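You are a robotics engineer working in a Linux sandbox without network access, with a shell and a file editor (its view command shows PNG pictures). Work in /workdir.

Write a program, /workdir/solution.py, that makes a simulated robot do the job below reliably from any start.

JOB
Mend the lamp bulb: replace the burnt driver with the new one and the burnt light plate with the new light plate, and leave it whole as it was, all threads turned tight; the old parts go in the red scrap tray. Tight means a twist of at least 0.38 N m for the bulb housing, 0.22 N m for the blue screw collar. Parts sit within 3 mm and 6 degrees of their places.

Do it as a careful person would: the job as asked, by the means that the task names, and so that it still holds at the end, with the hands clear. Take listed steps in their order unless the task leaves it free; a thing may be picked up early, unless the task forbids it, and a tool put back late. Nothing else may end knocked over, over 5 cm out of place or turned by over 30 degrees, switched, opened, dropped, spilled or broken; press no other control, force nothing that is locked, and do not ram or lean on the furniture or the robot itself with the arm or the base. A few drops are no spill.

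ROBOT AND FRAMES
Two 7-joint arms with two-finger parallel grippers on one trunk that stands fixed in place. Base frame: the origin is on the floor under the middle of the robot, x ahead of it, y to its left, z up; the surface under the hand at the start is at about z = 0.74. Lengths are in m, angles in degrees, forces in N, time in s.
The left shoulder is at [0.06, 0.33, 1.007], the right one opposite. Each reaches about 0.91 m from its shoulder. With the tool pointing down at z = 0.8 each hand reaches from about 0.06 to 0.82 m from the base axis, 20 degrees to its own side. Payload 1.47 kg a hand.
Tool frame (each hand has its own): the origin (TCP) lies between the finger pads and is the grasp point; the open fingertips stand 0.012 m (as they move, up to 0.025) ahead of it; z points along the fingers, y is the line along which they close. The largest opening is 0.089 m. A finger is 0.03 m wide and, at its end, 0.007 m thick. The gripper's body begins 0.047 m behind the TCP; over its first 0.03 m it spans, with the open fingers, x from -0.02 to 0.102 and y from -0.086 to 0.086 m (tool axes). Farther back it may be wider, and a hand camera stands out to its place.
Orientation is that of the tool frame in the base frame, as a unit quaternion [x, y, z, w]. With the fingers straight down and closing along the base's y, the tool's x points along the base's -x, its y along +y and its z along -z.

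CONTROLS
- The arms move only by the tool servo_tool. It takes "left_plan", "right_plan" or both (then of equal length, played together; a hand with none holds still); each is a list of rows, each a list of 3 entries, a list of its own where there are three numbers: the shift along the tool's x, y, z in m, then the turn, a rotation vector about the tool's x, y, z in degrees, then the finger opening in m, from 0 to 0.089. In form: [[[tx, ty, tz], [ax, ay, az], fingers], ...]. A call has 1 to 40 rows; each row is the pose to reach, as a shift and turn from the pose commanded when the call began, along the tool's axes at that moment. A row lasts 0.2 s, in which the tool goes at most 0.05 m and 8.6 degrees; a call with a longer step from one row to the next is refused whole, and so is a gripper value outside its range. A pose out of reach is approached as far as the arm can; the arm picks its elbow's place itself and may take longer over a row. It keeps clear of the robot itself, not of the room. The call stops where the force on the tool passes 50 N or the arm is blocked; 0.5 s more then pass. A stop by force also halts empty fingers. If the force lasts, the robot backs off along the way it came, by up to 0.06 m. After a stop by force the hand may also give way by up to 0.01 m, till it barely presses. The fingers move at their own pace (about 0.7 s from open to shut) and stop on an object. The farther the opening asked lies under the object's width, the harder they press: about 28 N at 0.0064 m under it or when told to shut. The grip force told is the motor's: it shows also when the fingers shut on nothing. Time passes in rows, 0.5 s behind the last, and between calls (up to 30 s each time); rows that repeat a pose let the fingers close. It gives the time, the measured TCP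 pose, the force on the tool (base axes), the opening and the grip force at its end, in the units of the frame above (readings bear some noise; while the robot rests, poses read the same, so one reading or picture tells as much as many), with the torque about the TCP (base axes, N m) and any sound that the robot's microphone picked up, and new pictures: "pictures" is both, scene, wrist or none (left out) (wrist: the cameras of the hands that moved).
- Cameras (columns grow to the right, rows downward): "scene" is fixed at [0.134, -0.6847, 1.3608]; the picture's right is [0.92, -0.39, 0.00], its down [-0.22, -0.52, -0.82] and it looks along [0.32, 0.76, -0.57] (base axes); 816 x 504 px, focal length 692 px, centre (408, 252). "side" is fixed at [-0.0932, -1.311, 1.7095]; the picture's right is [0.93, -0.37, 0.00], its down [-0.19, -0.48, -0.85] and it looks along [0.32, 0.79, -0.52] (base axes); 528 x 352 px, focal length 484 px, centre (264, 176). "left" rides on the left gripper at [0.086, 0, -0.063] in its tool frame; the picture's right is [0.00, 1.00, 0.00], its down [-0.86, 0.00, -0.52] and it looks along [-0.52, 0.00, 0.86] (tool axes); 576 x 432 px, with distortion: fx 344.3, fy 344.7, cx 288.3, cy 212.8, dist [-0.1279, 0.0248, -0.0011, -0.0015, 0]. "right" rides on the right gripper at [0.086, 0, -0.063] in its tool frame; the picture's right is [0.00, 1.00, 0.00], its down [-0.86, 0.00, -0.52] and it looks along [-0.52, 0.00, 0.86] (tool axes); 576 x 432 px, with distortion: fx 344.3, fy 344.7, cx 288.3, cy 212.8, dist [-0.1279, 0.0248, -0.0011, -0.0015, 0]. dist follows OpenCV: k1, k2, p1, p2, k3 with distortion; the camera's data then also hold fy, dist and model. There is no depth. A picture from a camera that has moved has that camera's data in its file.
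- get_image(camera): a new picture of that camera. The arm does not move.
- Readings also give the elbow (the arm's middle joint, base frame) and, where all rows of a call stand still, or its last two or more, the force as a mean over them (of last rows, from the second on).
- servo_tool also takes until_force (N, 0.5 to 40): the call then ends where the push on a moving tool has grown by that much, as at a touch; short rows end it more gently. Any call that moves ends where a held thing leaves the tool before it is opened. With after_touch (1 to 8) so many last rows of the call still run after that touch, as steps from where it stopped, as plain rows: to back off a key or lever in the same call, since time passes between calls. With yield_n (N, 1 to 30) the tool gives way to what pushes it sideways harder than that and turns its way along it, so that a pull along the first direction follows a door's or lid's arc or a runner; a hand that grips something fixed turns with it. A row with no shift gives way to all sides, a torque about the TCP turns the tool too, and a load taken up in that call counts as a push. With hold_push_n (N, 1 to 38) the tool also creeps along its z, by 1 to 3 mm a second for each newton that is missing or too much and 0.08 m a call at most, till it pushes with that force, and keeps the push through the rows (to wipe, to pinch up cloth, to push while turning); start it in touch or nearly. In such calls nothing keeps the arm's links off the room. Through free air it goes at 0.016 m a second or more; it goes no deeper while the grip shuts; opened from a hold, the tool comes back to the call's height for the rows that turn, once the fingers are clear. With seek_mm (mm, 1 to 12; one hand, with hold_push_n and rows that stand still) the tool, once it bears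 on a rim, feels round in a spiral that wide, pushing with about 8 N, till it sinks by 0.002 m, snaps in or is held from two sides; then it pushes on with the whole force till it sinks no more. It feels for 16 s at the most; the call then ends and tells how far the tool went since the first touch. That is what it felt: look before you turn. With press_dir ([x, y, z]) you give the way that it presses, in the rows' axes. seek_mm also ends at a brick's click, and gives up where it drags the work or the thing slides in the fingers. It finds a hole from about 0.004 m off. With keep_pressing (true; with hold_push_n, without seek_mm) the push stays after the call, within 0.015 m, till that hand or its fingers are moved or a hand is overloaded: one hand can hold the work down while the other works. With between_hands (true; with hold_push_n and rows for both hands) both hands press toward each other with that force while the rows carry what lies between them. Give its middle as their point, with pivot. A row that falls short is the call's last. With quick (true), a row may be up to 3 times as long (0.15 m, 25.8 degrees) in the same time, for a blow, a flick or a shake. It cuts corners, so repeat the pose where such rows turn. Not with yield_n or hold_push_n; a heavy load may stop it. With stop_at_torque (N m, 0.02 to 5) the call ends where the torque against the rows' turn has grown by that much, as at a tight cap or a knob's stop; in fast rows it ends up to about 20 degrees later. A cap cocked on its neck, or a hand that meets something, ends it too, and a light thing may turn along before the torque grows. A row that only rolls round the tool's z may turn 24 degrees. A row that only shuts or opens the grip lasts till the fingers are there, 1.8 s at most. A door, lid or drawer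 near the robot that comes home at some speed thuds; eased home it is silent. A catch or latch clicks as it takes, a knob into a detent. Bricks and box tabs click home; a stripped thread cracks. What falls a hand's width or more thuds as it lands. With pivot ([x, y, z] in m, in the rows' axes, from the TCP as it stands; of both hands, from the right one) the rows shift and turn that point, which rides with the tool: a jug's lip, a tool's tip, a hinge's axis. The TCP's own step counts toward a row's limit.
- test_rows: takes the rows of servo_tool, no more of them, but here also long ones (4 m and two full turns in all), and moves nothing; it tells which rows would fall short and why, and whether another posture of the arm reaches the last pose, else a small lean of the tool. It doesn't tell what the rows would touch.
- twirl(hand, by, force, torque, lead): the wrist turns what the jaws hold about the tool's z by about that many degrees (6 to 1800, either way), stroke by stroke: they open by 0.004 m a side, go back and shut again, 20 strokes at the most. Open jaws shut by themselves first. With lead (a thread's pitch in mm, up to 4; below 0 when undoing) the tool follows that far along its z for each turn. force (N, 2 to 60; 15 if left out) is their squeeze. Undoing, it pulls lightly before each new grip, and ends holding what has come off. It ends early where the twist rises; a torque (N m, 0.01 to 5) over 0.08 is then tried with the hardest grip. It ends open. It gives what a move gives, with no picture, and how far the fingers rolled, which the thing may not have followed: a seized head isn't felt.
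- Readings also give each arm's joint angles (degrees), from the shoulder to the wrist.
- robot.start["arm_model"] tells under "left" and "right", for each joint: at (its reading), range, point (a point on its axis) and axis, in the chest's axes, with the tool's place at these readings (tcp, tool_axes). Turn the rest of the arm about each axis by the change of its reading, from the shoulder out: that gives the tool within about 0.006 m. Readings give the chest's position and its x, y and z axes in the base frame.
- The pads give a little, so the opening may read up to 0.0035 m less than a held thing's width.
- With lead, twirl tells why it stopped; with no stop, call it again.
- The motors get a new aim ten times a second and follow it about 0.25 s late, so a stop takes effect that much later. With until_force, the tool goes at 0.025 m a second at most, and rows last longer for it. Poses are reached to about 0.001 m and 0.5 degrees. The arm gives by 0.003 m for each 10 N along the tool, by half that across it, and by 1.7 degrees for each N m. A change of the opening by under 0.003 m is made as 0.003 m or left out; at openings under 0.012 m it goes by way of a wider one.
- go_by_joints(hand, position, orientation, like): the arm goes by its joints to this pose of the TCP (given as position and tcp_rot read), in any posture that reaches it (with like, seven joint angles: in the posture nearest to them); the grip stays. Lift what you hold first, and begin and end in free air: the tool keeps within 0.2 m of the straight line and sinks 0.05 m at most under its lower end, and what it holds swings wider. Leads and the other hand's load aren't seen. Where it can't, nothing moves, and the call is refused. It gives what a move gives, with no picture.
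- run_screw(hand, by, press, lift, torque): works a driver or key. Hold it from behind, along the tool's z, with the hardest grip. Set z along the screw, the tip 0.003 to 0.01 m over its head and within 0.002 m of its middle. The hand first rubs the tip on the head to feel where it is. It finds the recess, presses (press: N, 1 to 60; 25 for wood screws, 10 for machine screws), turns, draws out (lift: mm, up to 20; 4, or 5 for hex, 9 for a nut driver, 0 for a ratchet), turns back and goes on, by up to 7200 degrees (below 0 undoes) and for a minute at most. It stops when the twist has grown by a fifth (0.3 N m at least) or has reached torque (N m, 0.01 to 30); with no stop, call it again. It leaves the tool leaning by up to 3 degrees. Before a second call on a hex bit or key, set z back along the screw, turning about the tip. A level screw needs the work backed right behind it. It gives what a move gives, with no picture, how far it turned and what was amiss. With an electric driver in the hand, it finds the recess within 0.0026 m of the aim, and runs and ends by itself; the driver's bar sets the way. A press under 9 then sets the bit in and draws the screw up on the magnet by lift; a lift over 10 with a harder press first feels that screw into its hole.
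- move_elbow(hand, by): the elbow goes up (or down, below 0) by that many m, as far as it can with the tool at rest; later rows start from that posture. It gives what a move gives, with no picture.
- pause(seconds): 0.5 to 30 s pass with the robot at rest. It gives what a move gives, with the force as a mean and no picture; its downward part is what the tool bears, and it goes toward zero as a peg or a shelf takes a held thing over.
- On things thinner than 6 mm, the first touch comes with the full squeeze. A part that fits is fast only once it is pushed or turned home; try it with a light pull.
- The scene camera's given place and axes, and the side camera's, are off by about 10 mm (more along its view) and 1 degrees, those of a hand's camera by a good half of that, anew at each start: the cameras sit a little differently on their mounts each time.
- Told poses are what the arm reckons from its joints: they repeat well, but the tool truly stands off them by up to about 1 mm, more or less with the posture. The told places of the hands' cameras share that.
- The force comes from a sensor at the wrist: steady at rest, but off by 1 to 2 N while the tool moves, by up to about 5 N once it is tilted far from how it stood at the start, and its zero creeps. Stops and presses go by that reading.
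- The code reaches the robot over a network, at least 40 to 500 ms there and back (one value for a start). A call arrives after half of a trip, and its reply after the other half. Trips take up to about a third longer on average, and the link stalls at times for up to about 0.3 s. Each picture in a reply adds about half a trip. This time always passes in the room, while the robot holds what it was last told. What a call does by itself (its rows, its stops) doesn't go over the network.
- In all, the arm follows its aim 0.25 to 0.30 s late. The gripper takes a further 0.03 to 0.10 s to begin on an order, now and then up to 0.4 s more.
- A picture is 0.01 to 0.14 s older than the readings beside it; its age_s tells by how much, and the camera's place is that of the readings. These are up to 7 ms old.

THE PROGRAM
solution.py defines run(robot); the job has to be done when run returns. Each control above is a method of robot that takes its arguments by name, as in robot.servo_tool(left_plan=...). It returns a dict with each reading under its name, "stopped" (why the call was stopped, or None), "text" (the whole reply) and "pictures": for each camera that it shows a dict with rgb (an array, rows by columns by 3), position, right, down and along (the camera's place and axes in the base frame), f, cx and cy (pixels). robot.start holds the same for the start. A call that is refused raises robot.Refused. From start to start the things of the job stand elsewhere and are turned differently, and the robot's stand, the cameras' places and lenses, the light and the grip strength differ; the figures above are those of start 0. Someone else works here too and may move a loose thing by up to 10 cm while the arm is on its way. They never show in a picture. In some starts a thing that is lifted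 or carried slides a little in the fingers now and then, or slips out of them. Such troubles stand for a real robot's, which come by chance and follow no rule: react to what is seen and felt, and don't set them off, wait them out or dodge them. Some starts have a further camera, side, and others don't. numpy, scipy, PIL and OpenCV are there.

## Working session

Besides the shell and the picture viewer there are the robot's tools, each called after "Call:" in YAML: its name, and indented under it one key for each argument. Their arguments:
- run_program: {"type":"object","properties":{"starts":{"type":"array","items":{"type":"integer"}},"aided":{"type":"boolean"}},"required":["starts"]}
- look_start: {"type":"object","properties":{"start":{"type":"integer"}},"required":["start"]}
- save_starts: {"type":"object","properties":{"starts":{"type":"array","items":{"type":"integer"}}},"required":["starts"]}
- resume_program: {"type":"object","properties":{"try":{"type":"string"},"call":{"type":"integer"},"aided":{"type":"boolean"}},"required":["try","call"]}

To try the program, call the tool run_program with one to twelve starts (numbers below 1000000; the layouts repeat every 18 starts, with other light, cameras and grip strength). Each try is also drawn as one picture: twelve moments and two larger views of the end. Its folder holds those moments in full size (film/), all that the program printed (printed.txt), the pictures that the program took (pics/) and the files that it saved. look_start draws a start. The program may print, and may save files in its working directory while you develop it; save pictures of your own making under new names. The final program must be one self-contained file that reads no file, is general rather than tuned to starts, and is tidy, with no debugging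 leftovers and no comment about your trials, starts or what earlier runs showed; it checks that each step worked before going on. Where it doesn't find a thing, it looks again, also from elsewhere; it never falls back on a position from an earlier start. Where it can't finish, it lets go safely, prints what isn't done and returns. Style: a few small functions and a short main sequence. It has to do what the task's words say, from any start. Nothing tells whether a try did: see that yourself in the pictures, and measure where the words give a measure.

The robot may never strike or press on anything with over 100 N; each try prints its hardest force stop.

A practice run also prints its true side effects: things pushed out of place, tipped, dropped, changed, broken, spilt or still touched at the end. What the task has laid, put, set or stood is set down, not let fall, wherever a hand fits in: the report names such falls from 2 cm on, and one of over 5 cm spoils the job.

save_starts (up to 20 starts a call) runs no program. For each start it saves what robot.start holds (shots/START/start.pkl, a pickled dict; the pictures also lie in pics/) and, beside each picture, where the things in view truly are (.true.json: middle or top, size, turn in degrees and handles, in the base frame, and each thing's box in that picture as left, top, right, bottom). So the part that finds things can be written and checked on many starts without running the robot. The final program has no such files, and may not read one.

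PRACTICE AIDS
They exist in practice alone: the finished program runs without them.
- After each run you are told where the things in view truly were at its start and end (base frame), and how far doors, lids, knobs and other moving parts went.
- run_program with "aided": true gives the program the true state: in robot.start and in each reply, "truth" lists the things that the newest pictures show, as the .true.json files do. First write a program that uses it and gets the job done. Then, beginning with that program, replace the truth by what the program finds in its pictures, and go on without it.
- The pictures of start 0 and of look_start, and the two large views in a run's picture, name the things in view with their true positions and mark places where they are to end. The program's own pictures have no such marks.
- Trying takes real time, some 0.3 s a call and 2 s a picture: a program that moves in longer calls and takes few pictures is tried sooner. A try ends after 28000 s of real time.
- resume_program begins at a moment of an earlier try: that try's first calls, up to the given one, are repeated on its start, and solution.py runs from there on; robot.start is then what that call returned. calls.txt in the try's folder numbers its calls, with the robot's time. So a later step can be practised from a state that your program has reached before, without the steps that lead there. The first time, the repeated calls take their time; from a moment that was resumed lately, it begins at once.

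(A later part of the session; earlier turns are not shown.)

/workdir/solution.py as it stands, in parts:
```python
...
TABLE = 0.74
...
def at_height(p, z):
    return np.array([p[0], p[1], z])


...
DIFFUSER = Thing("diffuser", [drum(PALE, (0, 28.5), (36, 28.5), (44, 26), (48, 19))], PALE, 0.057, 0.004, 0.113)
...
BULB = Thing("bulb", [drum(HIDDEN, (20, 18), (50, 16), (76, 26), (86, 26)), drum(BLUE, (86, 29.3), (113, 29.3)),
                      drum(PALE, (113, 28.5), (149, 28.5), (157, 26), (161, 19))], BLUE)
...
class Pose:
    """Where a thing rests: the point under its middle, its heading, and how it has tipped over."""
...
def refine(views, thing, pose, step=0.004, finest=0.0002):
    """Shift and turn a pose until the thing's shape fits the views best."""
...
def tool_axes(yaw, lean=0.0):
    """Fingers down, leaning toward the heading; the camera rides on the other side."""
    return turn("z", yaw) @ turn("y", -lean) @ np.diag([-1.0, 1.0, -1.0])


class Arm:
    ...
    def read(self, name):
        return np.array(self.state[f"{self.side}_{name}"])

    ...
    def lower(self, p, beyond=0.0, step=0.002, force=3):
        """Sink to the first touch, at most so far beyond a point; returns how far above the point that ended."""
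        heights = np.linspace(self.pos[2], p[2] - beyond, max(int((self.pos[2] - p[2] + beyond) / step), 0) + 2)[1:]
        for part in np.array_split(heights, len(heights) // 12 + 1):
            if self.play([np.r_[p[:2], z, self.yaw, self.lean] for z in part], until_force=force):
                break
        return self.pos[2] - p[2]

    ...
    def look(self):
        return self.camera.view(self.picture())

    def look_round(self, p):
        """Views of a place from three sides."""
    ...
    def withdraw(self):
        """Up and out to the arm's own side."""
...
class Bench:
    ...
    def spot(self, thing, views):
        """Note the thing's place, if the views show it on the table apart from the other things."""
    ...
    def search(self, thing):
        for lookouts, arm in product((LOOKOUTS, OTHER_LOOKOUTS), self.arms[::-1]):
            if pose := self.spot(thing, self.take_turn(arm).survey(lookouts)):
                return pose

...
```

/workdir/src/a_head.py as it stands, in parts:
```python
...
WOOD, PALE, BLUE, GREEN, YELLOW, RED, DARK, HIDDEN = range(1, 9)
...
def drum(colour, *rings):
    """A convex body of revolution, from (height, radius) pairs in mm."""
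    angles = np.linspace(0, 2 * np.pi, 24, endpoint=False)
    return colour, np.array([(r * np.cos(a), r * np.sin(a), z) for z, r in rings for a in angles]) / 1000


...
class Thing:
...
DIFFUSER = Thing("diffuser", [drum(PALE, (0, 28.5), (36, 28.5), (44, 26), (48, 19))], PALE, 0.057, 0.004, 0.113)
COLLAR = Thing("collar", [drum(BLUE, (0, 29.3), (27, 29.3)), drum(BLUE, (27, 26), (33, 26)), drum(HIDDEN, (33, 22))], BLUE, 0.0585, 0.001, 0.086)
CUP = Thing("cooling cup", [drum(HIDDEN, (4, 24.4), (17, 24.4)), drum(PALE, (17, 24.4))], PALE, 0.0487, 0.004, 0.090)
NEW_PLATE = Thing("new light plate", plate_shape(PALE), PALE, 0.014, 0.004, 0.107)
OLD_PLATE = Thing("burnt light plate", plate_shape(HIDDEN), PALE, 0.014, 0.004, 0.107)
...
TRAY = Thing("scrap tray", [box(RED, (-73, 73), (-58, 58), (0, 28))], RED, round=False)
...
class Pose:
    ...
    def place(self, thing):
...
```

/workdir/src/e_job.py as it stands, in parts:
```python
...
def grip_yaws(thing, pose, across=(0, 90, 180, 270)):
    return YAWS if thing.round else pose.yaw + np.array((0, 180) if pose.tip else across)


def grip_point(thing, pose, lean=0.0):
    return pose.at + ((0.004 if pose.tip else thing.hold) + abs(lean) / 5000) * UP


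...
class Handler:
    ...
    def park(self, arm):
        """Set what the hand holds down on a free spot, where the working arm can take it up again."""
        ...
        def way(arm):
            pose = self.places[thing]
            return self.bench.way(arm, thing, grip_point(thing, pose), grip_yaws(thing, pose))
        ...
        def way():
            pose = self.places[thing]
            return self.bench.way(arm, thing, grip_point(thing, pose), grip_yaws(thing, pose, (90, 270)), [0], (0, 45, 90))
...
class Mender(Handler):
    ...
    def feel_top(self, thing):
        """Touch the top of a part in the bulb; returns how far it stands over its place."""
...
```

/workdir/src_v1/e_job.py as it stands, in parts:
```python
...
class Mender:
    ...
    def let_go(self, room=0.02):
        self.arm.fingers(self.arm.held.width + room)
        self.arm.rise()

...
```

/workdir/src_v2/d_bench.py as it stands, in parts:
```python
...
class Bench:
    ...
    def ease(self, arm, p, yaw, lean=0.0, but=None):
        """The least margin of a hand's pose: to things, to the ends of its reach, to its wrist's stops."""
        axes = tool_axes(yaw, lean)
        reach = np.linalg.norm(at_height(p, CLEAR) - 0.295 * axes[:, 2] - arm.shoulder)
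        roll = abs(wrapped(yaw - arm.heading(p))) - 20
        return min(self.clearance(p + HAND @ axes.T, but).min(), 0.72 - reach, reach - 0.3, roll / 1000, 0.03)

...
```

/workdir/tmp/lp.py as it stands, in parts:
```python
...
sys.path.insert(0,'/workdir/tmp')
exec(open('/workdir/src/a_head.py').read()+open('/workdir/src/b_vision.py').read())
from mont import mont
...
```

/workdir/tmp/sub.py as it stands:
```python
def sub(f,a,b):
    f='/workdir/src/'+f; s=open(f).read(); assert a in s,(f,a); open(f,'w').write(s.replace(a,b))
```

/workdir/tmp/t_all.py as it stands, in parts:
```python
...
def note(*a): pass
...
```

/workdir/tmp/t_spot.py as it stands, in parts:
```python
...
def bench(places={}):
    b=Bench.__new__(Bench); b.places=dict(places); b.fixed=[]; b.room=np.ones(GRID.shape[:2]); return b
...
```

```bash
cd /workdir && cat src/e_job.py
```

```text
# ---------------------------------------------------------------- handling parts

def grip_yaws(thing, pose, across=(0, 90, 180, 270)):
    return YAWS if thing.round else pose.yaw + np.array((0, 180) if pose.tip else across)


def grip_point(thing, pose, lean=0.0):
    return pose.at + ((0.004 if pose.tip else thing.hold) + abs(lean) / 5000) * UP


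def by_the_head(pose):
    """The point, yaw and lean at which the hand takes a lying driver to stand it up."""
    return pose.at + turn("z", pose.yaw) @ [-0.014, 0, 0.007], pose.yaw, 25


class Handler:
    """Picking up and setting down. One arm works on the bulb; the other only hands things on."""

    def __init__(self, arms):
        self.bench = bench = Bench(arms)
        self.places = bench.places
        self.arm = min(arms, key=lambda arm: gap([bench.bulb, bench.places[TRAY].at], arm.shoulder).max())

    def hover(self, arm, thing, yaw, lean=0.0):
        """Look at a thing from close by; it has to be about where it was."""
        known = self.places[thing]
        self.bench.take_turn(arm)
        views = [] if thing.round else arm.look_round(known.at)
        arm.travel(known.at + 0.07 * UP, yaw, lean)
        seen = self.bench.spot(thing, views + [arm.look()])
        if not seen or gap(seen.at, known.at) > 0.11:
            self.bench.avoid(known.at, 0.005)
        if not seen or gap(seen.at, known.at) > 0.02 or seen.tip != known.tip:
            raise Retry(f"the {thing.name} is not where it was")
        return seen

    def reach_for(self, arm, thing, p, yaw, lean=0.0):
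        """Come down over a thing on the table and grip it."""
        arm.travel(p + 0.06 * UP, yaw, lean)
        arm.fingers(thing.width + 0.03)
        if arm.lower(p, step=0.004, force=4) > 0.004:
            raise Retry(f"the fingers came down on something beside the {thing.name}")
        arm.seize(thing, self.places.pop(thing))

    def set_down(self, arm, spot, yaw, lean):
        """Lower what the hand holds till it rests, let go and leave upward."""
        thing, p = arm.held, spot - arm.load.at
        arm.travel(p + 0.035 * UP, yaw, lean)
        over = arm.lower(p, beyond=0.008)
        note("set down", thing.name, over)  #DEV
        if over > 0.016:
            raise Retry(f"something is in the way of the {thing.name}")
        self.places[thing] = replace(arm.load, at=spot, yaw=arm.load.yaw + yaw)
        arm.let_go()

    def park(self, arm):
        """Set what the hand holds down on a free spot, where the working arm can take it up again."""
        def merit(option):
            (room, spot), yaw = option
            margins = [0.02, bench.ease(arm, thing, spot - load.at, yaw, arm.load_lean)]
            if load.tip:
                margins.append(bench.ease(self.arm, thing, *by_the_head(Pose(spot, load.yaw + yaw))))
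            return room + 2 * min(margins) - abs(wrapped(yaw - arm.heading(spot, 150))) / 1e5
        bench, thing, load = self.bench, arm.held, arm.load
        for _ in range(4):
            (_, spot), yaw = max(product(bench.free_spots({arm, self.arm}), YAWS), key=merit)
            note("park", spot, yaw - arm.heading(spot), _, bench.ease(arm, thing, spot - load.at, yaw, arm.load_lean))  #DEV
            arm.travel(at_height(spot, CLEAR), yaw)
            if np.isin(arm.look().sample(GRID)[gap(GRID, spot) < 0.045], (WOOD, HIDDEN)).mean() > 0.9:
                return self.set_down(arm, spot, yaw, arm.load_lean)
            bench.avoid(spot, 0.045)
        raise Retry(f"there is no room for the {thing.name}")

    def shift(self, thing):
        """Fetch a thing from an awkward place to a free spot, with whichever arm gets at it best."""
        def way(arm):
            pose = self.places[thing]
            return self.bench.way(arm, thing, grip_point(thing, pose), grip_yaws(thing, pose))
        arm = max(self.bench.arms, key=lambda arm: way(arm)[0] + 0.01 * (arm is self.arm))
        if way(arm)[0] < -0.06:
            raise Failed(f"the {thing.name} is out of reach")
        pose = self.hover(arm, thing, *way(arm)[1:])
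        _, yaw, lean = way(arm)
        note("shift", arm.side, way(arm))  #DEV
        self.reach_for(arm, thing, grip_point(thing, pose, lean), yaw, lean)
        self.park(arm)

    def stand_up(self, thing):
        """Take a lying driver with a leaning hand, and tip it a quarter turn onto its foot."""
        arm = self.arm
        note("stand up", self.bench.ease(arm, thing, *by_the_head(self.places[thing])))  #DEV
        if self.bench.ease(arm, thing, *by_the_head(self.places[thing])) < 0.005:
            self.shift(thing)
        pose = self.hover(arm, thing, self.places[thing].yaw)
        self.reach_for(arm, thing, *by_the_head(pose))
        arm.load, arm.load_lean = Pose(-0.039 * UP, pose.roll), arm.lean - 90
        self.park(arm)

    def pick(self, thing):
        """Take a part from the table, centred in the fingers by two grips at right angles."""
        def way():
            pose = self.places[thing]
            return self.bench.way(arm, thing, grip_point(thing, pose), grip_yaws(thing, pose, (90, 270)), [0], (0, 45, 90))
        arm = self.arm
        if self.places[thing].tip:
            self.stand_up(thing)
        note("pick", thing.name, way())  #DEV
        if way()[0] < 0.005:
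            self.shift(thing)
        pose = self.hover(arm, thing, way()[1] + 90)
        yaw = way()[1]
        self.reach_for(arm, thing, grip_point(thing, pose), yaw + 90)
        pose = replace(pose, at=at_height(arm.pos, pose.at[2]))
        arm.fingers(thing.width + 0.025)
        arm.go(grip_point(thing, pose), yaw, 0)
        arm.seize(thing, pose)
        note("offset", (grip_point(thing, pose) - arm.pos) @ arm.axes)  #DEV

    def find_tray(self):
        arm, bench = self.arm, self.bench
        return bench.spot(TRAY, [arm.look()]) or bench.find(TRAY, arm.look_round(arm.pos))

    def put_in_tray(self):
        """Set what the hand holds down in the emptier half of the tray."""
        arm, bench, thing = self.arm, self.bench, self.arm.held
        for _ in range(4):
            tray = self.places[TRAY]
            halves = [tray.at + turn("z", tray.yaw) @ [x, 0, TRAY_FLOOR] for x in (0.03, -0.03)]
            spot = max(halves, key=lambda half: gap(half, self.places.get(OLD_PLATE, Pose(arm.shoulder)).at))
            _, yaw, lean = bench.way(arm, thing, spot - arm.load.at)
            bench.take_turn(arm).travel(at_height(spot, CLEAR), yaw, lean)
            if gap(self.find_tray().at, tray.at) < 0.012:
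                self.set_down(arm, spot, yaw, lean)
                self.find_tray()
                if bench.in_tray(spot):
                    return
                break
        raise Retry(f"the tray moved away from under the {thing.name}")

    def recover(self, thing, in_doubt):
        """After a mishap: empty the hand, back off, and look for the thing unless it should be in the bulb."""
        arm = min(self.bench.arms, key=lambda arm: (not arm.held, arm.pos[2]))
        if arm.held:
            self.park(arm)
        arm.let_go(0.004)
        peek(arm)  #DEV
        if self.places.pop(thing, None) or gap(arm.pos, self.bench.bulb) > 0.03 or in_doubt:
            self.bench.spot(thing, arm.look_round(arm.pos)) or self.bench.search(thing)


# ---------------------------------------------------------------- the job

class Mender(Handler):
    """The steps. Each starts from wherever its part is, so that it can be tried again."""

    def __init__(self, arms):
        super().__init__(arms)
        self.attempt = 0
        self.bench.bulb = self.view_bulb().at
        self.bench.bulb[2] += self.feel_top(DIFFUSER)
        self.arm.rise(CLEAR + 0.02)

    def view_bulb(self):
        """The pose in which a whole bulb fits the view from close above it."""
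        arm, bulb = self.bench.take_turn(self.arm), self.bench.bulb
        arm.travel(bulb + 0.195 * UP, arm.heading(bulb, 100))
        pose = refine([arm.look()], BULB, Pose(bulb))
        note("bulb", pose)  #DEV
        return pose

    def feel_top(self, thing):
        """Touch the top of a part in the bulb; returns how far it stands over its place."""
        arm, top = self.arm, self.bench.bulb + (thing.seat + thing.height) * UP
        arm.go(top + 0.015 * UP)
        arm.fingers(0.007)
        over = arm.lower(top, beyond=0.008)
        note("top", thing.name, over)  #DEV
        return over

    def persist(self, step, thing):
        for attempt in range(9):
            self.attempt = attempt
            try:
                note("==== step", step.__name__, thing.name)  #DEV
                if attempt:
                    self.recover(thing, in_doubt=attempt % 3 == 2)
                return step(self, thing)
            except Retry as trouble:
                print(trouble)
                note("RETRY", trouble)  #DEV
        raise Failed(f"the {thing.name} keeps giving trouble")

    def in_bulb(self, thing, over=0.0):
        return self.bench.bulb + (thing.seat + thing.hold + over) * UP

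    def grip_in_bulb(self, thing):
        """The fingers go into the housing for a seated driver, and close over its rim on one that may lean."""
        arm = self.bench.take_turn(self.arm)
        askew = self.attempt > 0 and not thing.round
        p = self.in_bulb(thing, 0.008 * askew)
        arm.rise()
        arm.fingers(OPEN if askew else thing.width + (0.03 if thing.round else NARROW))
        arm.travel(self.in_bulb(thing, 0.035), self.bench.base_yaw + (180 if askew and self.attempt % 2 == 0 else 90))
        over = arm.lower(p, step=0.004, force=4)
        if over > 0.012:
            raise Retry(f"the fingers came down on the {thing.name}")
        if over > 0.002:
            arm.go(arm.pos + 0.002 * UP)
        arm.seize(thing, Pose(self.in_bulb(thing, -thing.hold), self.bench.base_yaw))

    def regrip_collar(self, height, by):
        self.arm.fingers(0.078)
        self.arm.go(self.in_bulb(COLLAR, height), self.arm.heading(self.bench.bulb, by), 0)
        self.arm.seize(COLLAR)

    def feel_axis(self, collar):
        """The fixed collar draws the hand that grips it onto the bulb's axis."""
        arm, bench = self.arm, self.bench
        self.grip_in_bulb(collar)
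        for by in (180, 90, None):
            across = arm.axes[:, 1] * [1, 1, 0]
            bench.bulb = bench.bulb + across * (across @ (arm.pos - bench.bulb))
            note("axis", bench.bulb)  #DEV
            if by:
                self.regrip_collar(0, by + bench.base_yaw - arm.heading(bench.bulb))
        arm.let_go()

    def unscrew(self):
        arm = self.arm
        for stroke in range(8):
            if (stroke >= 5 or self.attempt) and not arm.move(arm.pos + 0.012 * UP, step=0.002, until_force=5):
                return
            self.regrip_collar(stroke * PITCH * 2 / 3, 55)
            arm.move(self.in_bulb(COLLAR, (stroke + 1) * PITCH * 2 / 3), arm.yaw + 240, twist=15)

    def lift_out(self, thing):
        arm = self.arm
        self.grip_in_bulb(thing)
        if thing is COLLAR:
            self.unscrew()
        if arm.move(self.in_bulb(thing, 0.024), step=0.003, until_force=8 if thing is COLLAR else 40):
            arm.let_go(NARROW)
            raise Retry(f"the {thing.name} does not come off")
        arm.rise()

    def take_off(self, thing):
        if thing not in self.places:
            self.lift_out(thing)
            self.park(self.arm)

    def scrap(self, thing):
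        if thing not in self.places:
            self.lift_out(thing)
        elif self.bench.in_tray(self.places[thing].at):
            return
        else:
            self.pick(thing)
        self.put_in_tray()

    def seat(self, thing, rest=0.0):
        """Fetch a part and lower it onto its seat, where it rests so high over its final place."""
        arm = self.arm
        self.take_off(thing)
        self.pick(thing)
        yaw = arm.heading(self.bench.bulb, 180) if thing.round else self.bench.base_yaw - arm.load.yaw
        p = self.in_bulb(thing, rest)
        arm.travel(self.in_bulb(thing, 0.03), yaw)
        over = arm.lower(p, beyond=0.004)
        note("put in", thing.name, over, arm.pos - self.bench.bulb)  #DEV
        if over > 0.002:
            arm.feel_in()
            note("after seek", arm.pos[2] - p[2], arm.pos - self.bench.bulb)  #DEV
        if arm.pos[2] - p[2] > 0.002:
            peek(arm)  #DEV
            raise Retry(f"the {thing.name} did not go in")

    def put_in(self, thing):
        self.seat(thing)
        self.arm.fingers(thing.width + (0.025 if thing.round else NARROW))
        if abs(self.feel_top(thing)) > 0.0025:
            raise Retry(f"the {thing.name} does not lie on its seat")
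        self.arm.rise()

    def screw_on(self, collar):
        arm, height = self.arm, 3 * PITCH
        self.seat(collar, height)
        for _ in range(9):
            yaw, by = arm.yaw, arm.yaw - arm.heading(self.bench.bulb, 55)
            stopped = arm.move(self.in_bulb(collar, height - PITCH * by / 360), yaw - by, twist=8, stop_at_torque=0.12)
            height -= PITCH * (yaw - arm.yaw) / 360
            if stopped:
                break
            self.regrip_collar(height, 295)
        note("collar height", height)  #DEV
        arm.fingers(0.078)
        slack = arm.read("wrist_torque")[2]
        self.regrip_collar(0, 200)
        while height < 0.002 and arm.yaw > arm.heading(self.bench.bulb, 80):
            arm.move(self.in_bulb(collar), arm.yaw - 4)
            if arm.read("wrist_torque")[2] - slack > TIGHT:
                return arm.let_go()
        arm.let_go()
        raise Retry("the collar did not screw home")

    def snap_on(self, diffuser):
        arm = self.arm
        arm.sounds = ""
        self.seat(diffuser, 0.001)
        arm.fingers(OPEN)
        self.feel_top(diffuser)
        for _ in range(25):
            if "snap" in arm.sounds or arm.read("contact_force")[2] > 43 or arm.move(arm.ordered[0] - 0.002 * UP):
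                break
        arm.rise(arm.pos[2] + 0.03)
        if "snap" not in arm.sounds or self.view_bulb().score < 0.8:
            raise Retry("the diffuser did not snap on")


STEPS = [(Mender.take_off, DIFFUSER), (Mender.feel_axis, COLLAR), (Mender.take_off, COLLAR),
         (Mender.scrap, OLD_PLATE), (Mender.take_off, CUP), (Mender.scrap, OLD_DRIVER),
         (Mender.put_in, NEW_DRIVER), (Mender.put_in, CUP), (Mender.put_in, NEW_PLATE),
         (Mender.screw_on, COLLAR), (Mender.snap_on, DIFFUSER)]


def run(robot):
    robot = Logged(robot)  #DEV
    arms = [Arm(robot, "right"), Arm(robot, "left")]
    steps, mender = list(STEPS), None
    try:
        mender = Mender(arms)
        while steps:
            mender.persist(*steps[0])
            del steps[0]
        print("The bulb is mended.")
    except Failed as trouble:
        print(f"Stopped: {trouble}.")
        print("Not done:", ", ".join(f"{step.__name__.replace('_', ' ')} {thing.name}" for step, thing in steps))
    for arm in arms:
        with suppress(Failed):
            if arm.held:
                mender.park(arm)
        with suppress(Failed):
            if arm.held:
                arm.lower(at_height(arm.pos, TABLE))
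            arm.let_go(0.004)
            arm.withdraw()
```

```bash
cd /workdir && cat src/b_vision.py src/d_bench.py
```

```text
# ---------------------------------------------------------------- seeing

def lens(picture):
    return np.array([[picture["f"], 0, picture["cx"]], [0, picture["fy"], picture["cy"]], [0, 0, 1]])


def closed(mask, size):
    disc = cv2.getStructuringElement(cv2.MORPH_ELLIPSE, (size, size))
    return cv2.morphologyEx(mask.astype(np.uint8), cv2.MORPH_CLOSE, disc) > 0


def log_colours(picture):
    """Red over green, green over blue, and brightness of the undistorted picture, as logarithms."""
    rgb = cv2.undistort(picture["rgb"], lens(picture), np.array(picture["dist"], float))
    r, g, b = cv2.split(np.log(cv2.GaussianBlur(rgb.astype(np.float32), (0, 0), 0.8) + 4))
    return np.dstack([r - g, g - b, g])


class Camera:
    """A hand camera: colours are judged against the table, and its mount against the fingertips."""

    TIPS = np.array([[0.0104, -0.0509, 0.0125 - LEAD], [0.0104, 0.0509, 0.0125 - LEAD]])

    def __init__(self, pictures, pos, axes):
        """From pictures of the table with open fingers, the last one taken at this tool pose."""
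        colours = np.array([log_colours(picture) for picture in pictures])
        a, b, v = np.moveaxis(colours, -1, 0)
        self.wood = np.median(colours[(abs(a - 0.2) < 0.2) & (abs(b - 0.4) < 0.22) & (v > 4)], axis=0)
        dark = cv2.morphologyEx((v.max(axis=0) < self.wood[2] - 0.65).astype(np.uint8), cv2.MORPH_OPEN, np.ones((7, 7)))
        dark[:len(dark) // 2] = 0
        blobs, stats = cv2.connectedComponentsWithStats(dark)[1:3]
        fingers = sorted(1 + np.argsort(stats[1:, cv2.CC_STAT_AREA])[-2:], key=lambda k: stats[k, 0])
        self.fingers = cv2.dilate(np.isin(blobs, fingers).astype(np.uint8), np.ones((7, 7))) > 0
        seen = []
        for k in fingers:
            pixels = np.argwhere(blobs == k)[:, ::-1]
            seen.append(pixels[pixels[:, 1] < pixels[:, 1].min() + 10].mean(axis=0))

        def misfit(error):
            self.error = error
            return (View(self, pictures[-1], None).project(pos + self.TIPS @ axes.T) - seen).ravel()
        self.error = least_squares(misfit, np.zeros(4), x_scale=1e-3).x

    def view(self, picture):
        a, b, v = cv2.split(log_colours(picture) - self.wood)
        tests = {HIDDEN: self.fingers,
                 RED: (a > 0.3) & (b < 0.1),
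                 GREEN: (a < -0.33) & (b > -0.15) & (v > -1.5),
                 BLUE: (a < -0.22) & (b < -0.33) & (v > -1.5),
                 PALE: closed((b < -0.1) & (a < -0.03) & (v > -0.35), 11),
                 YELLOW: (b > 0.17) & (a < 0.3 * b),
                 WOOD: (abs(a) < 0.05) & (abs(b) < 0.1) & (v > -0.7)}
        return View(self, picture, np.select(list(tests.values()), list(tests), DARK).astype(np.uint8))


class View:
    """A picture sorted into colours, with its camera's corrected pose."""

    def __init__(self, camera, picture, colours):
        axes = np.array([picture["right"], picture["down"], picture["along"]])
        self.eye = picture["position"] + camera.error[:3] @ axes
        self.matrix = lens(picture) @ turn("z", -np.degrees(camera.error[3])) @ axes
        self.colours = colours

    def project(self, points):
        q = (points - self.eye) @ self.matrix.T
        return q[..., :2] / np.maximum(q[..., 2:], 0.01)

    def on_level(self, pixel, z):
        ray = np.linalg.solve(self.matrix, [*pixel, 1])
        return self.eye + ray * (z - self.eye[2]) / min(ray[2], -0.01)

    def sample(self, points):
        u, v = np.moveaxis(self.project(points).astype(np.float32), -1, 0)
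        return cv2.remap(self.colours, u, v, cv2.INTER_NEAREST, borderValue=HIDDEN)

    def without(self, pieces):
        """The same view with these pieces blotted out."""
        view = copy(self)
        view.colours = self.colours.copy()
        for _, points in pieces:
            if np.all((points - self.eye) @ self.matrix[2] > 0.02):
                cv2.fillConvexPoly(view.colours, cv2.convexHull(self.project(points).astype(np.int32)), HIDDEN)
        return view

    def overlay(self, pieces):
        """The pieces as they would show, and the colours seen there, with a margin all round."""
        outlines = [(colour, self.project(points), np.linalg.norm(points.mean(axis=0) - self.eye))
                    for colour, points in pieces]
        pixels = np.concatenate([outline for _, outline, _ in outlines]).clip(-200, 800)
        low, high = pixels.min(axis=0).astype(int) - 6, pixels.max(axis=0).astype(int) + 7
        seen = cv2.warpAffine(self.colours, np.c_[np.eye(2), -low], tuple(high - low),
                              flags=cv2.INTER_NEAREST, borderValue=HIDDEN)
        drawn = np.zeros_like(seen)
        for colour, outline, _ in sorted(outlines, key=lambda item: -item[2]):
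            cv2.fillConvexPoly(drawn, cv2.convexHull(((outline - low) * 16).astype(np.int32)), colour, shift=4)
        return drawn, seen

    def match(self, pieces):
        """Up to 1: the share of the shape that shows its colours, less what spills over its outline."""
        drawn, seen = self.overlay(pieces)
        inside = (drawn > 0) & (drawn != HIDDEN)
        rim = cv2.dilate(drawn, np.ones((9, 9))).astype(bool) & (drawn == 0)
        spill = rim & np.isin(seen, [colour for colour, _ in pieces if colour != HIDDEN])
        visible = max((inside & (seen != HIDDEN)).sum(), 0.8 * inside.sum(), 1)
        return ((inside & (seen == drawn)).sum() - spill.sum()) / visible

    def on_ground(self, pieces):
        """Whether most of what surrounds the shape is the table or the tray."""
        drawn, seen = self.overlay(pieces)
        around = seen[(cv2.dilate(drawn, np.ones((5, 5))) == 0) & (seen != HIDDEN)]
        return np.isin(around, (WOOD, RED)).sum() > 0.6 * around.size


def refine(views, thing, pose, step=0.004, finest=0.0002):
    """Shift and turn a pose until the thing's shape fits the views best."""
    def rated(trial):
        pieces = trial.place(thing)
        return replace(trial, score=np.mean([view.match(pieces) for view in views]))
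    moves = [(1, 0, 0), (0, 1, 0)] + [(0, 0, 1)] * bool(pose.tip or not thing.round)
    pose = rated(pose)
    while step >= finest:
        best = max((rated(replace(pose, at=pose.at + [s * x, s * y, 0], yaw=pose.yaw + 3000 * s * a))
                    for x, y, a in moves for s in (step, -step)), key=lambda trial: trial.score)
        if best.score > pose.score:
            pose = best
        else:
            step /= 2
    return pose


def sightings(view, thing):
    """Rough places of the blobs that have the thing's key colour and about its size."""
    stats, middles = cv2.connectedComponentsWithStats(closed(view.colours == thing.key, 5).astype(np.uint8))[2:]
    height = corners(piece for piece in thing.shape if piece[0] == thing.key)[:, 2].mean()
    for area, middle in zip(stats[1:, cv2.CC_STAT_AREA], middles[1:]):
        at = view.on_level(middle, TABLE + height) - height * UP
        if area > 25 and 0.1 < at[0] < 0.9 and abs(at[1]) < 0.5:
            expected = (view.overlay(Pose(at).place(thing))[0] == thing.key).sum()
            if 0.25 * expected < area < 4 * expected:
                yield at


# ---------------------------------------------------------------- the table and what stands on it

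LOOKOUTS = [(0.25, 0.25, 10), (0.27, 0.05, -20), (0.5, 0.2, 10)]
OTHER_LOOKOUTS = [(0.4, 0.35, -90), (0.55, 0.1, 130), (0.4, 0.0, 50)]
YAWS = np.arange(0, 360, 15)
SIDES = np.array([turn("z", yaw)[:, 0] for yaw in YAWS] + [UP]).T
CELL = 0.005
GRID = np.stack(np.meshgrid(np.arange(0, 1, CELL), np.arange(-0.6, 0.6, CELL), [TABLE], indexing="ij"), -1)[:, :, 0]
HAND = np.array([*product((-15, 15), (-62, 62), [-35]), *product((-15, 15), (-80, 80), [-55]),
                 *product((-22, 22), (-86, -43, 0, 43, 86), [-72]), *product((60, 102), (-20, 20), [-72]),
                 *product((-45, 45), (-55, 0, 55), (-125, -205, -295))]) / 1000


class Bench:
    """Where things are, and where there is room. A part without a place is in the bulb or in a hand."""

    def __init__(self, arms):
        self.arms, self.places, self.fixed, self.room = arms, {}, [], np.ones(GRID.shape[:2])
        for arm in arms:
            arm.withdraw()
        views = [view for arm in arms for view in arm.survey(LOOKOUTS)]
        for thing in (BULB, TRAY, NEW_DRIVER, NEW_PLATE):
            self.find(thing, views)
        self.bulb = self.places.pop(BULB).at
        base = max((refine(views, BASE, Pose(self.bulb, yaw)) for yaw in (-30, 0, 30)), key=lambda pose: pose.score)
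        self.base_yaw, self.fixed = wrapped(base.yaw, 90), base.place(BASE)
        bare = np.any([view.sample(GRID) == WOOD for view in views] + [self.clearance(GRID) < 0.015], axis=0)
        bare = cv2.medianBlur(bare.astype(np.uint8), 3) > 0
        self.room = (distance_transform_edt(bare) - distance_transform_edt(~bare)) * CELL
        cv2.imwrite("room.png", np.clip(128 + self.room * 1200 + 30 * np.sign(self.room), 0, 255)[::-1, ::-1].astype(np.uint8))  #DEV
        note("base", self.bulb, self.base_yaw)  #DEV

    def room_at(self, points):
        """The distance to the table's edge or to what cannot be named on it."""
        cells = np.clip(((points - GRID[0, 0])[..., :2] / CELL).round().astype(int), 0, np.array(self.room.shape) - 1)
        return self.room[cells[..., 0], cells[..., 1]]

    def avoid(self, p, radius):
        self.room = np.minimum(self.room, gap(GRID, p) - radius)

    def in_tray(self, p):
        tray = self.places.get(TRAY)
        return bool(tray) and all(abs(turn("z", -tray.yaw) @ (p - tray.at))[:2] < (0.07, 0.055))

    def spot(self, thing, views):
        """Note the thing's place, if the views show it on the table apart from the other things."""
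        others = [piece for other, pose in self.places.items() if other not in (thing, TRAY) for piece in pose.place(other)]
        views = [view.without(others + self.fixed) for view in views]
        poses = []
        for view in views:
            for at in sightings(view, thing):
                at = at + TRAY_FLOOR * UP * (thing is not TRAY and self.in_tray(at))
                fits = [refine([view], thing, Pose(at, *stance), finest=0.002) for stance in thing.stances]
                poses += [pose for pose in fits if pose.score > 0.45 and self.room_at(pose.at) > min(thing.radius, 0.02)
                          and (thing is BULB or view.on_ground(pose.place(thing)))]
        note("spot", thing.name, *[(p.at[:2], round(p.yaw), p.tip, p.roll, round(p.score, 2), round(sum(max(v.match(p.place(thing)), 0) for v in views), 2)) for p in sorted(poses, key=lambda p: -sum(max(v.match(p.place(thing)), 0) for v in views))[:3]])  #DEV
        if poses:
            best = max(poses, key=lambda pose: sum(max(view.match(pose.place(thing)), 0) for view in views))
            self.places[thing] = refine([view for view in views if view.match(best.place(thing)) > 0.4], thing, best)
            note("   at", self.places[thing])  #DEV
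            return self.places[thing]

    def search(self, thing):
        for lookouts, arm in product((LOOKOUTS, OTHER_LOOKOUTS), self.arms[::-1]):
            if pose := self.spot(thing, self.take_turn(arm).survey(lookouts)):
                return pose

    def find(self, thing, views):
        if pose := self.spot(thing, views) or self.search(thing):
            return pose
        raise Failed(f"the {thing.name} is nowhere to be seen")

    def take_turn(self, arm):
        """Get the other arm out of this one's way."""
        for other in self.arms:
            if other is not arm:
                other.withdraw()
        return arm

    def clearance(self, points, but=()):
        """How far points keep from things; what is unknown is taken to slope up from the bare table."""
        bodies = [corners(pose.place(thing)) for thing, pose in self.places.items() if thing not in but]
        top = max([RIM] + [part.seat + part.height for part in PARTS if part not in [*self.places, *but]])
        bodies += [np.minimum(piece, [np.inf, np.inf, TABLE + top]) for _, piece in self.fixed]
        return np.min([(points @ SIDES - (body @ SIDES).max(axis=0)).max(axis=-1) for body in bodies]
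                      + [self.room_at(points) + (points[..., 2] - TABLE) / 2], axis=0)

    def ease(self, arm, thing, p, yaw, lean=0.0):
        """The least margin of a hand about a thing: to the other things, its reach, and its wrist's stops."""
        axes, tips = tool_axes(yaw, lean), list(product((-0.01, 0.01), np.array([-0.5, 0.5]) * (thing.width + 0.04), [0]))
        clear = self.clearance(p + np.r_[HAND, tips] @ axes.T, [thing] + [TRAY] * self.in_tray(p)).min()
        reach = np.linalg.norm(at_height(p, CLEAR) - 0.295 * axes[:, 2] - arm.shoulder)
        roll = abs(wrapped(yaw - arm.heading(p)))
        return min(clear, 0.72 - reach, reach - 0.3, (roll - 20) / 1000, (285 + 2 * lean - roll) / 1000, 0.03)

    def way(self, arm, thing, p, yaws=YAWS, leans=(0, -10, 10, -20, 20), turns=(0,)):
        """(margin, yaw, lean) of the easiest way to hold the hand at a point and turn it there."""
        ways = [(min(self.ease(arm, thing, p, yaw + extra, lean) for extra in turns) - abs(lean) / 500, yaw, lean)
                for yaw, lean in product(yaws, leans)]
        return max(ways, key=lambda way: way[0] - abs(wrapped(way[1] - arm.heading(p, 150))) / 1e5)

    def free_spots(self, arms):
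        """(merit, spot) of the roomiest places near the bulb that these arms reach."""
        spots = GRID[::4, ::4].reshape(-1, 3)
        room = np.min([self.clearance(spots), gap(spots, self.bulb) - 0.07]
                      + [0.26 - abs(gap(spots, arm.shoulder) - 0.48) for arm in arms], axis=0)
        merits = np.minimum(room, 0.085) - 0.05 * gap(spots, self.bulb) - 0.03 * spots[:, 0]
        return [(merits[k], spots[k]) for k in np.argsort(-merits)[:40]]
```

```bash
cd /workdir && cat tmp/sub.py build.py && cat > tmp/ed1.py <<'EOF'
import sys
sys.path.insert(0,'tmp')
from sub import sub
sub('src/e_job.py','''        pose = refine([arm.look()], BULB, Pose(bulb))
        note("bulb", pose)  #DEV
        return pose
''','''        return refine([arm.look()], BULB, Pose(bulb))
''')
sub('src/e_job.py','''        over = arm.lower(top, beyond=0.008)
        note("top", thing.name, over)  #DEV
        return over
''','''        return arm.lower(top, beyond=0.008)
''')
sub('src/e_job.py','''            self.bench.spot(thing, arm.look_round(arm.pos)) or self.bench.search(thing)
''','''            if not self.bench.spot(thing, arm.look_round(arm.pos)):
                self.bench.search(thing)
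''')
sub('src/e_job.py','''        self.bench.bulb[2] += self.feel_top(DIFFUSER)
''','''        self.bench.bulb[2] += self.feel_top(DIFFUSER)    # heights in the bulb count from this touch
''')
sub('src/e_job.py','''def run(robot):
''','''def stand_back(arm, mender):
    """Set down whatever the hand still holds, and take it out of the way."""
    with suppress(Failed):
        if arm.held:
            mender.park(arm)
    with suppress(Failed):
        if arm.held:
            arm.lower(at_height(arm.pos, TABLE))
        arm.let_go(0.004)
        arm.withdraw()


def run(robot):
''')
sub('src/e_job.py','''    for arm in arms:
        with suppress(Failed):
            if arm.held:
                mender.park(arm)
        with suppress(Failed):
            if arm.held:
                arm.lower(at_height(arm.pos, TABLE))
            arm.let_go(0.004)
            arm.withdraw()''','''    for arm in arms:
        stand_back(arm, mender)''')
EOF
python tmp/ed1.py && python build.py final && wc -l solution.py && awk 'length>120{print FILENAME": "FNR": "length}' solution.py; python -c "import ast;ast.parse(open('solution.py').read())"; tail -40 solution.py
```

```text
def sub(f,a,b):
    f='/workdir/src/'+f; s=open(f).read(); assert a in s,(f,a); open(f,'w').write(s.replace(a,b))
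import sys,glob,re
mode=sys.argv[1] if len(sys.argv)>1 else 'dev'
s=''.join(open(f).read() for f in sorted(glob.glob('/workdir/src/[a-y]_*.py')))
if mode=='final':
    s=''.join(l for l in s.splitlines(True) if not l.rstrip().endswith('#DEV'))
else:
    s+=open('/workdir/src/z_dev.py').read()
    for f in sys.argv[2:]: s+='\n'+open(f).read()
open('/workdir/solution.py','w').write(s); compile(s,'solution.py','exec'); print(mode,len(s.splitlines()),'lines')
        arm = self.arm
        arm.sounds = ""
        self.seat(diffuser, 0.001)
        arm.fingers(OPEN)
        self.feel_top(diffuser)
        for _ in range(25):
            if "snap" in arm.sounds or arm.read("contact_force")[2] > 43 or arm.move(arm.ordered[0] - 0.002 * UP):
                break
        arm.rise(arm.pos[2] + 0.03)
        if "snap" not in arm.sounds or self.view_bulb().score < 0.8:
            raise Retry("the diffuser did not snap on")


STEPS = [(Mender.take_off, DIFFUSER), (Mender.feel_axis, COLLAR), (Mender.take_off, COLLAR),
         (Mender.scrap, OLD_PLATE), (Mender.take_off, CUP), (Mender.scrap, OLD_DRIVER),
         (Mender.put_in, NEW_DRIVER), (Mender.put_in, CUP), (Mender.put_in, NEW_PLATE),
         (Mender.screw_on, COLLAR), (Mender.snap_on, DIFFUSER)]


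def run(robot):
    arms = [Arm(robot, "right"), Arm(robot, "left")]
    steps, mender = list(STEPS), None
    try:
        mender = Mender(arms)
        while steps:
            mender.persist(*steps[0])
            del steps[0]
        print("The bulb is mended.")
    except Failed as trouble:
        print(f"Stopped: {trouble}.")
        print("Not done:", ", ".join(f"{step.__name__.replace('_', ' ')} {thing.name}" for step, thing in steps))
    for arm in arms:
        with suppress(Failed):
            if arm.held:
                mender.park(arm)
        with suppress(Failed):
            if arm.held:
                arm.lower(at_height(arm.pos, TABLE))
            arm.let_go(0.004)
            arm.withdraw()Traceback (most recent call last):
  File "/workdir/tmp/ed1.py", line 4, in <module>
    sub('src/e_job.py','''        pose = refine([arm.look()], BULB, Pose(bulb))
    ~~~^^^^^^^^^^^^^^^^^^^^^^^^^^^^^^^^^^^^^^^^^^^^^^^^^^^^^^^^^^^^^^^^^^^^^^^^
            note("bulb", pose)  #DEV
            ^^^^^^^^^^^^^^^^^^^^^^^^
            return pose
            ^^^^^^^^^^^
    ''','''        return refine([arm.look()], BULB, Pose(bulb))
    ^^^^^^^^^^^^^^^^^^^^^^^^^^^^^^^^^^^^^^^^^^^^^^^^^^^^^^^^^^^^
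    ''')
    ^^^^
  File "/workdir/tmp/sub.py", line 2, in sub
    f='/workdir/src/'+f; s=open(f).read(); assert a in s,(f,a); open(f,'w').write(s.replace(a,b))
                           ~~~~^^^
FileNotFoundError: [Errno 2] No such file or directory: '/workdir/src/src/e_job.py'
```

```bash
cd /workdir && sed -i "s#'src/e_job.py'#'e_job.py'#" tmp/ed1.py && python tmp/ed1.py && echo >> src/e_job.py; python build.py final && wc -l solution.py && awk 'length>120{print FILENAME": "FNR": "length}' solution.py; tail -32 solution.py
```

```text
final 899 lines
899 solution.py
solution.py: 109: 145
solution.py: 504: 124
solution.py: 545: 122
solution.py: 664: 123
         (Mender.scrap, OLD_PLATE), (Mender.take_off, CUP), (Mender.scrap, OLD_DRIVER),
         (Mender.put_in, NEW_DRIVER), (Mender.put_in, CUP), (Mender.put_in, NEW_PLATE),
         (Mender.screw_on, COLLAR), (Mender.snap_on, DIFFUSER)]


def stand_back(arm, mender):
    """Set down whatever the hand still holds, and take it out of the way."""
    with suppress(Failed):
        if arm.held:
            mender.park(arm)
    with suppress(Failed):
        if arm.held:
            arm.lower(at_height(arm.pos, TABLE))
        arm.let_go(0.004)
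        arm.withdraw()


def run(robot):
    arms = [Arm(robot, "right"), Arm(robot, "left")]
    steps, mender = list(STEPS), None
    try:
        mender = Mender(arms)
        while steps:
            mender.persist(*steps[0])
            del steps[0]
        print("The bulb is mended.")
    except Failed as trouble:
        print(f"Stopped: {trouble}.")
        print("Not done:", ", ".join(f"{step.__name__.replace('_', ' ')} {thing.name}" for step, thing in steps))
    for arm in arms:
        stand_back(arm, mender)
```

```bash
cd /workdir && cat > tmp/ed2.py <<'EOF'
import sys
sys.path.insert(0,'tmp')
from sub import sub
sub('a_head.py','''COLLAR = Thing("collar", [drum(BLUE, (0, 29.3), (27, 29.3)), drum(BLUE, (27, 26), (33, 26)), drum(HIDDEN, (33, 22))], BLUE, 0.0585, 0.001, 0.086)
''','''COLLAR = Thing("collar", [drum(BLUE, (0, 29.3), (27, 29.3)), drum(BLUE, (27, 26), (33, 26)), drum(HIDDEN, (33, 22))],
               BLUE, 0.0585, 0.001, 0.086)
''')
sub('d_bench.py','''        others = [piece for other, pose in self.places.items() if other not in (thing, TRAY) for piece in pose.place(other)]
''','''        others = [piece for other, pose in self.places.items() if other not in (thing, TRAY)
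                  for piece in pose.place(other)]
''')
sub('d_bench.py','''        axes, tips = tool_axes(yaw, lean), list(product((-0.01, 0.01), np.array([-0.5, 0.5]) * (thing.width + 0.04), [0]))
''','''        axes = tool_axes(yaw, lean)
        tips = list(product((-0.01, 0.01), np.array([-0.5, 0.5]) * (thing.width + 0.04), [0]))
''')
sub('e_job.py','''            return self.bench.way(arm, thing, grip_point(thing, pose), grip_yaws(thing, pose, (90, 270)), [0], (0, 45, 90))
''','''            yaws = grip_yaws(thing, pose, (90, 270))
            return self.bench.way(arm, thing, grip_point(thing, pose), yaws, leans=[0], turns=(0, 45, 90))
''')
EOF
python tmp/ed2.py; sed -i -e :a -e '/^\n*$/{$d;N;ba' -e '}' src/e_job.py; python build.py final; awk 'length>120{print FILENAME": "FNR": "length}' solution.py; tail -c 120 solution.py | cat -A | tail -3; cp -r src src_v3
```

```text
final 902 lines
name__.replace('_', ' ')} {thing.name}" for step, thing in steps))$
    for arm in arms:$
        stand_back(arm, mender)$
```

Call:
run_program:
  starts: [48,49,50,51,52,53]

```text
start 48: the program ran to its end; ended at 589 s after 339 calls; force stops 0; side effects: none; picture: runs/022_start48/film.png
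truly, at the start (base frame, m): new driver middle [0.544, -0.133, 0.765], turned -42.0 degrees; new light plate middle [0.269, -0.012, 0.747], turned 59.0 degrees; bulb housing middle [0.445, -0.03, 0.798], turned -90.0 degrees; blue screw collar middle [0.445, -0.03, 0.842], turned -90.0 degrees; white diffuser middle [0.445, -0.03, 0.877], turned -90.0 degrees; bulb scrap top [0.392, 0.153, 0.744], turned -86.0 degrees; red scrap tray middle [0.392, 0.153, 0.754], turned -86.0 degrees; leaflet middle [0.693, 0.035, 0.873], turned -94.0 degrees
truly, at the end (base frame, m): new driver middle [0.445, -0.03, 0.817], turned -90.0 degrees; new light plate middle [0.445, -0.03, 0.854], turned 133.0 degrees; bulb housing middle [0.445, -0.03, 0.798], turned -90.0 degrees; blue screw collar middle [0.445, -0.03, 0.842], turned -63.0 degrees; white diffuser middle [0.445, -0.03, 0.877], turned -43.0 degrees; burnt driver middle [0.391, 0.181, 0.769], turned -90.0 degrees; burnt light plate middle [0.394, 0.123, 0.751], turned -45.0 degrees; bulb scrap top [0.392, 0.152, 0.744], turned -86.0 degrees; long reflector rod middle [0.455, -0.66, 0.753], turned -89.0 degrees; folded dipole middle [0.455, -0.732, 0.76], turned -90.0 degrees
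The bulb is mended.

start 49: the program ran to its end; ended at 654 s after 345 calls; force stops 0; side effects: none; picture: runs/022_start49/film.png
truly, at the start (base frame, m): new driver middle [0.651, -0.206, 0.765], turned 15.0 degrees; new light plate middle [0.484, -0.098, 0.747], turned 83.0 degrees; bulb housing middle [0.645, 0.07, 0.798], turned -90.0 degrees; blue screw collar middle [0.645, 0.07, 0.842], turned -90.0 degrees; white diffuser middle [0.645, 0.07, 0.877], turned -90.0 degrees; bulb scrap top [0.591, 0.253, 0.744], turned -98.0 degrees; red scrap tray middle [0.591, 0.253, 0.754], turned -98.0 degrees
truly, at the end (base frame, m): new driver middle [0.645, 0.07, 0.817], turned -90.0 degrees; new light plate middle [0.646, 0.07, 0.854], turned 135.0 degrees; bulb housing middle [0.645, 0.07, 0.798], turned -90.0 degrees; blue screw collar middle [0.645, 0.07, 0.842], turned -63.0 degrees; white diffuser middle [0.645, 0.07, 0.877], turned -39.0 degrees; burnt driver middle [0.595, 0.28, 0.769], turned -30.0 degrees; burnt light plate middle [0.587, 0.23, 0.751], turned -45.0 degrees; bulb scrap top [0.591, 0.253, 0.744], turned -98.0 degrees
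The bulb is mended.

start 50: the program ran to its end; ended at 683 s after 324 calls; force stops 0; side effects: none; picture: runs/022_start50/film.png
truly, at the start (base frame, m): new driver middle [0.347, -0.255, 0.765], turned 48.0 degrees; new light plate middle [0.435, -0.233, 0.747], turned 66.0 degrees; bulb housing middle [0.445, -0.13, 0.798], turned -90.0 degrees; blue screw collar middle [0.445, -0.13, 0.842], turned -90.0 degrees; white diffuser middle [0.445, -0.13, 0.877], turned -90.0 degrees; bulb scrap top [0.337, 0.074, 0.744], turned -104.0 degrees; leaflet middle [0.636, -0.042, 0.873], turned -103.0 degrees; red scrap tray middle [0.337, 0.074, 0.754], turned -104.0 degrees
truly, at the end (base frame, m): new driver middle [0.445, -0.13, 0.817], turned -90.0 degrees; new light plate middle [0.445, -0.13, 0.854], turned -134.0 degrees; bulb housing middle [0.445, -0.13, 0.798], turned -90.0 degrees; blue screw collar middle [0.445, -0.13, 0.842], turned -98.0 degrees; white diffuser middle [0.445, -0.13, 0.877], turned 28.0 degrees; bulb scrap top [0.338, 0.075, 0.744], turned -104.0 degrees; long reflector rod middle [0.455, -0.76, 0.753], turned -89.0 degrees
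The bulb is mended.

start 51: the program ran to its end; ended at 585 s after 337 calls; force stops 0; side effects: none; picture: runs/022_start51/film.png
truly, at the start (base frame, m): new driver middle [0.457, -0.138, 0.765], turned 78.0 degrees; new light plate middle [0.357, -0.161, 0.747], turned -146.0 degrees; bulb housing middle [0.445, -0.03, 0.798], turned -90.0 degrees; blue screw collar middle [0.445, -0.03, 0.842], turned -90.0 degrees; white diffuser middle [0.445, -0.03, 0.877], turned -90.0 degrees; bulb scrap top [0.448, 0.171, 0.744], turned -69.0 degrees; red scrap tray middle [0.448, 0.171, 0.754], turned -69.0 degrees; leaflet middle [0.706, 0.104, 0.873], turned -98.0 degrees
truly, at the end (base frame, m): new driver middle [0.445, -0.03, 0.817], turned -90.0 degrees; new light plate middle [0.445, -0.03, 0.854], turned -102.0 degrees; bulb housing middle [0.445, -0.03, 0.798], turned -90.0 degrees; blue screw collar middle [0.445, -0.03, 0.842], turned -28.0 degrees; white diffuser middle [0.445, -0.03, 0.877], turned -43.0 degrees; burnt driver middle [0.437, 0.198, 0.769], turned -60.0 degrees; burnt light plate middle [0.461, 0.145, 0.751], turned -59.0 degrees; bulb scrap top [0.448, 0.171, 0.744], turned -69.0 degrees; long reflector rod middle [0.455, -0.66, 0.753], turned -89.0 degrees; folded dipole middle [0.455, -0.732, 0.76], turned -90.0 degrees
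The bulb is mended.

start 52: the program ran to its end; ended at 604 s after 362 calls; force stops 0; side effects: none; picture: runs/022_start52/film.png
truly, at the start (base frame, m): new driver middle [0.565, -0.186, 0.765], turned 180.0 degrees; new light plate middle [0.344, -0.201, 0.747], turned -1.0 degrees; bulb housing middle [0.495, -0.08, 0.798], turned -90.0 degrees; blue screw collar middle [0.495, -0.08, 0.842], turned -90.0 degrees; white diffuser middle [0.495, -0.08, 0.877], turned -90.0 degrees; bulb scrap top [0.406, 0.173, 0.744], turned -95.0 degrees; red scrap tray middle [0.406, 0.173, 0.754], turned -95.0 degrees; leaflet middle [0.728, -0.012, 0.873], turned -85.0 degrees
truly, at the end (base frame, m): new driver middle [0.495, -0.08, 0.817], turned -90.0 degrees; new light plate middle [0.495, -0.08, 0.854], turned 118.0 degrees; bulb housing middle [0.495, -0.08, 0.798], turned -90.0 degrees; blue screw collar middle [0.495, -0.08, 0.842], turned -10.0 degrees; white diffuser middle [0.495, -0.08, 0.877], turned 2.0 degrees; burnt driver middle [0.41, 0.201, 0.769], turned -90.0 degrees; burnt light plate middle [0.405, 0.142, 0.751], turned -60.0 degrees; bulb scrap top [0.406, 0.173, 0.744], turned -95.0 degrees; long reflector rod middle [0.505, -0.71, 0.753], turned -89.0 degrees
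the fingers did not close on the new light plate
The bulb is mended.

start 53: the program ran to its end; ended at 539 s after 315 calls; force stops 0; side effects: none; picture: runs/022_start53/film.png
truly, at the start (base frame, m): new driver middle [0.343, -0.203, 0.765], turned -123.0 degrees; new light plate middle [0.547, 0.031, 0.747], turned 160.0 degrees; bulb housing middle [0.495, -0.08, 0.798], turned -90.0 degrees; blue screw collar middle [0.495, -0.08, 0.842], turned -90.0 degrees; white diffuser middle [0.495, -0.08, 0.877], turned -90.0 degrees; bulb scrap top [0.47, 0.195, 0.744], turned -52.0 degrees; leaflet middle [0.783, -0.166, 0.873], turned -93.0 degrees; red scrap tray middle [0.47, 0.195, 0.754], turned -52.0 degrees
truly, at the end (base frame, m): new driver middle [0.495, -0.08, 0.817], turned -90.0 degrees; new light plate middle [0.495, -0.08, 0.854], turned 100.0 degrees; bulb housing middle [0.495, -0.08, 0.798], turned -90.0 degrees; blue screw collar middle [0.495, -0.08, 0.842], turned -45.0 degrees; white diffuser middle [0.495, -0.08, 0.877], turned -13.0 degrees; burnt driver middle [0.453, 0.221, 0.769], turned -45.0 degrees; burnt light plate middle [0.491, 0.172, 0.751], turned -45.0 degrees; bulb scrap top [0.47, 0.195, 0.744], turned -52.0 degrees; long reflector rod middle [0.505, -0.71, 0.753], turned -89.0 degrees
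The bulb is mended.
```

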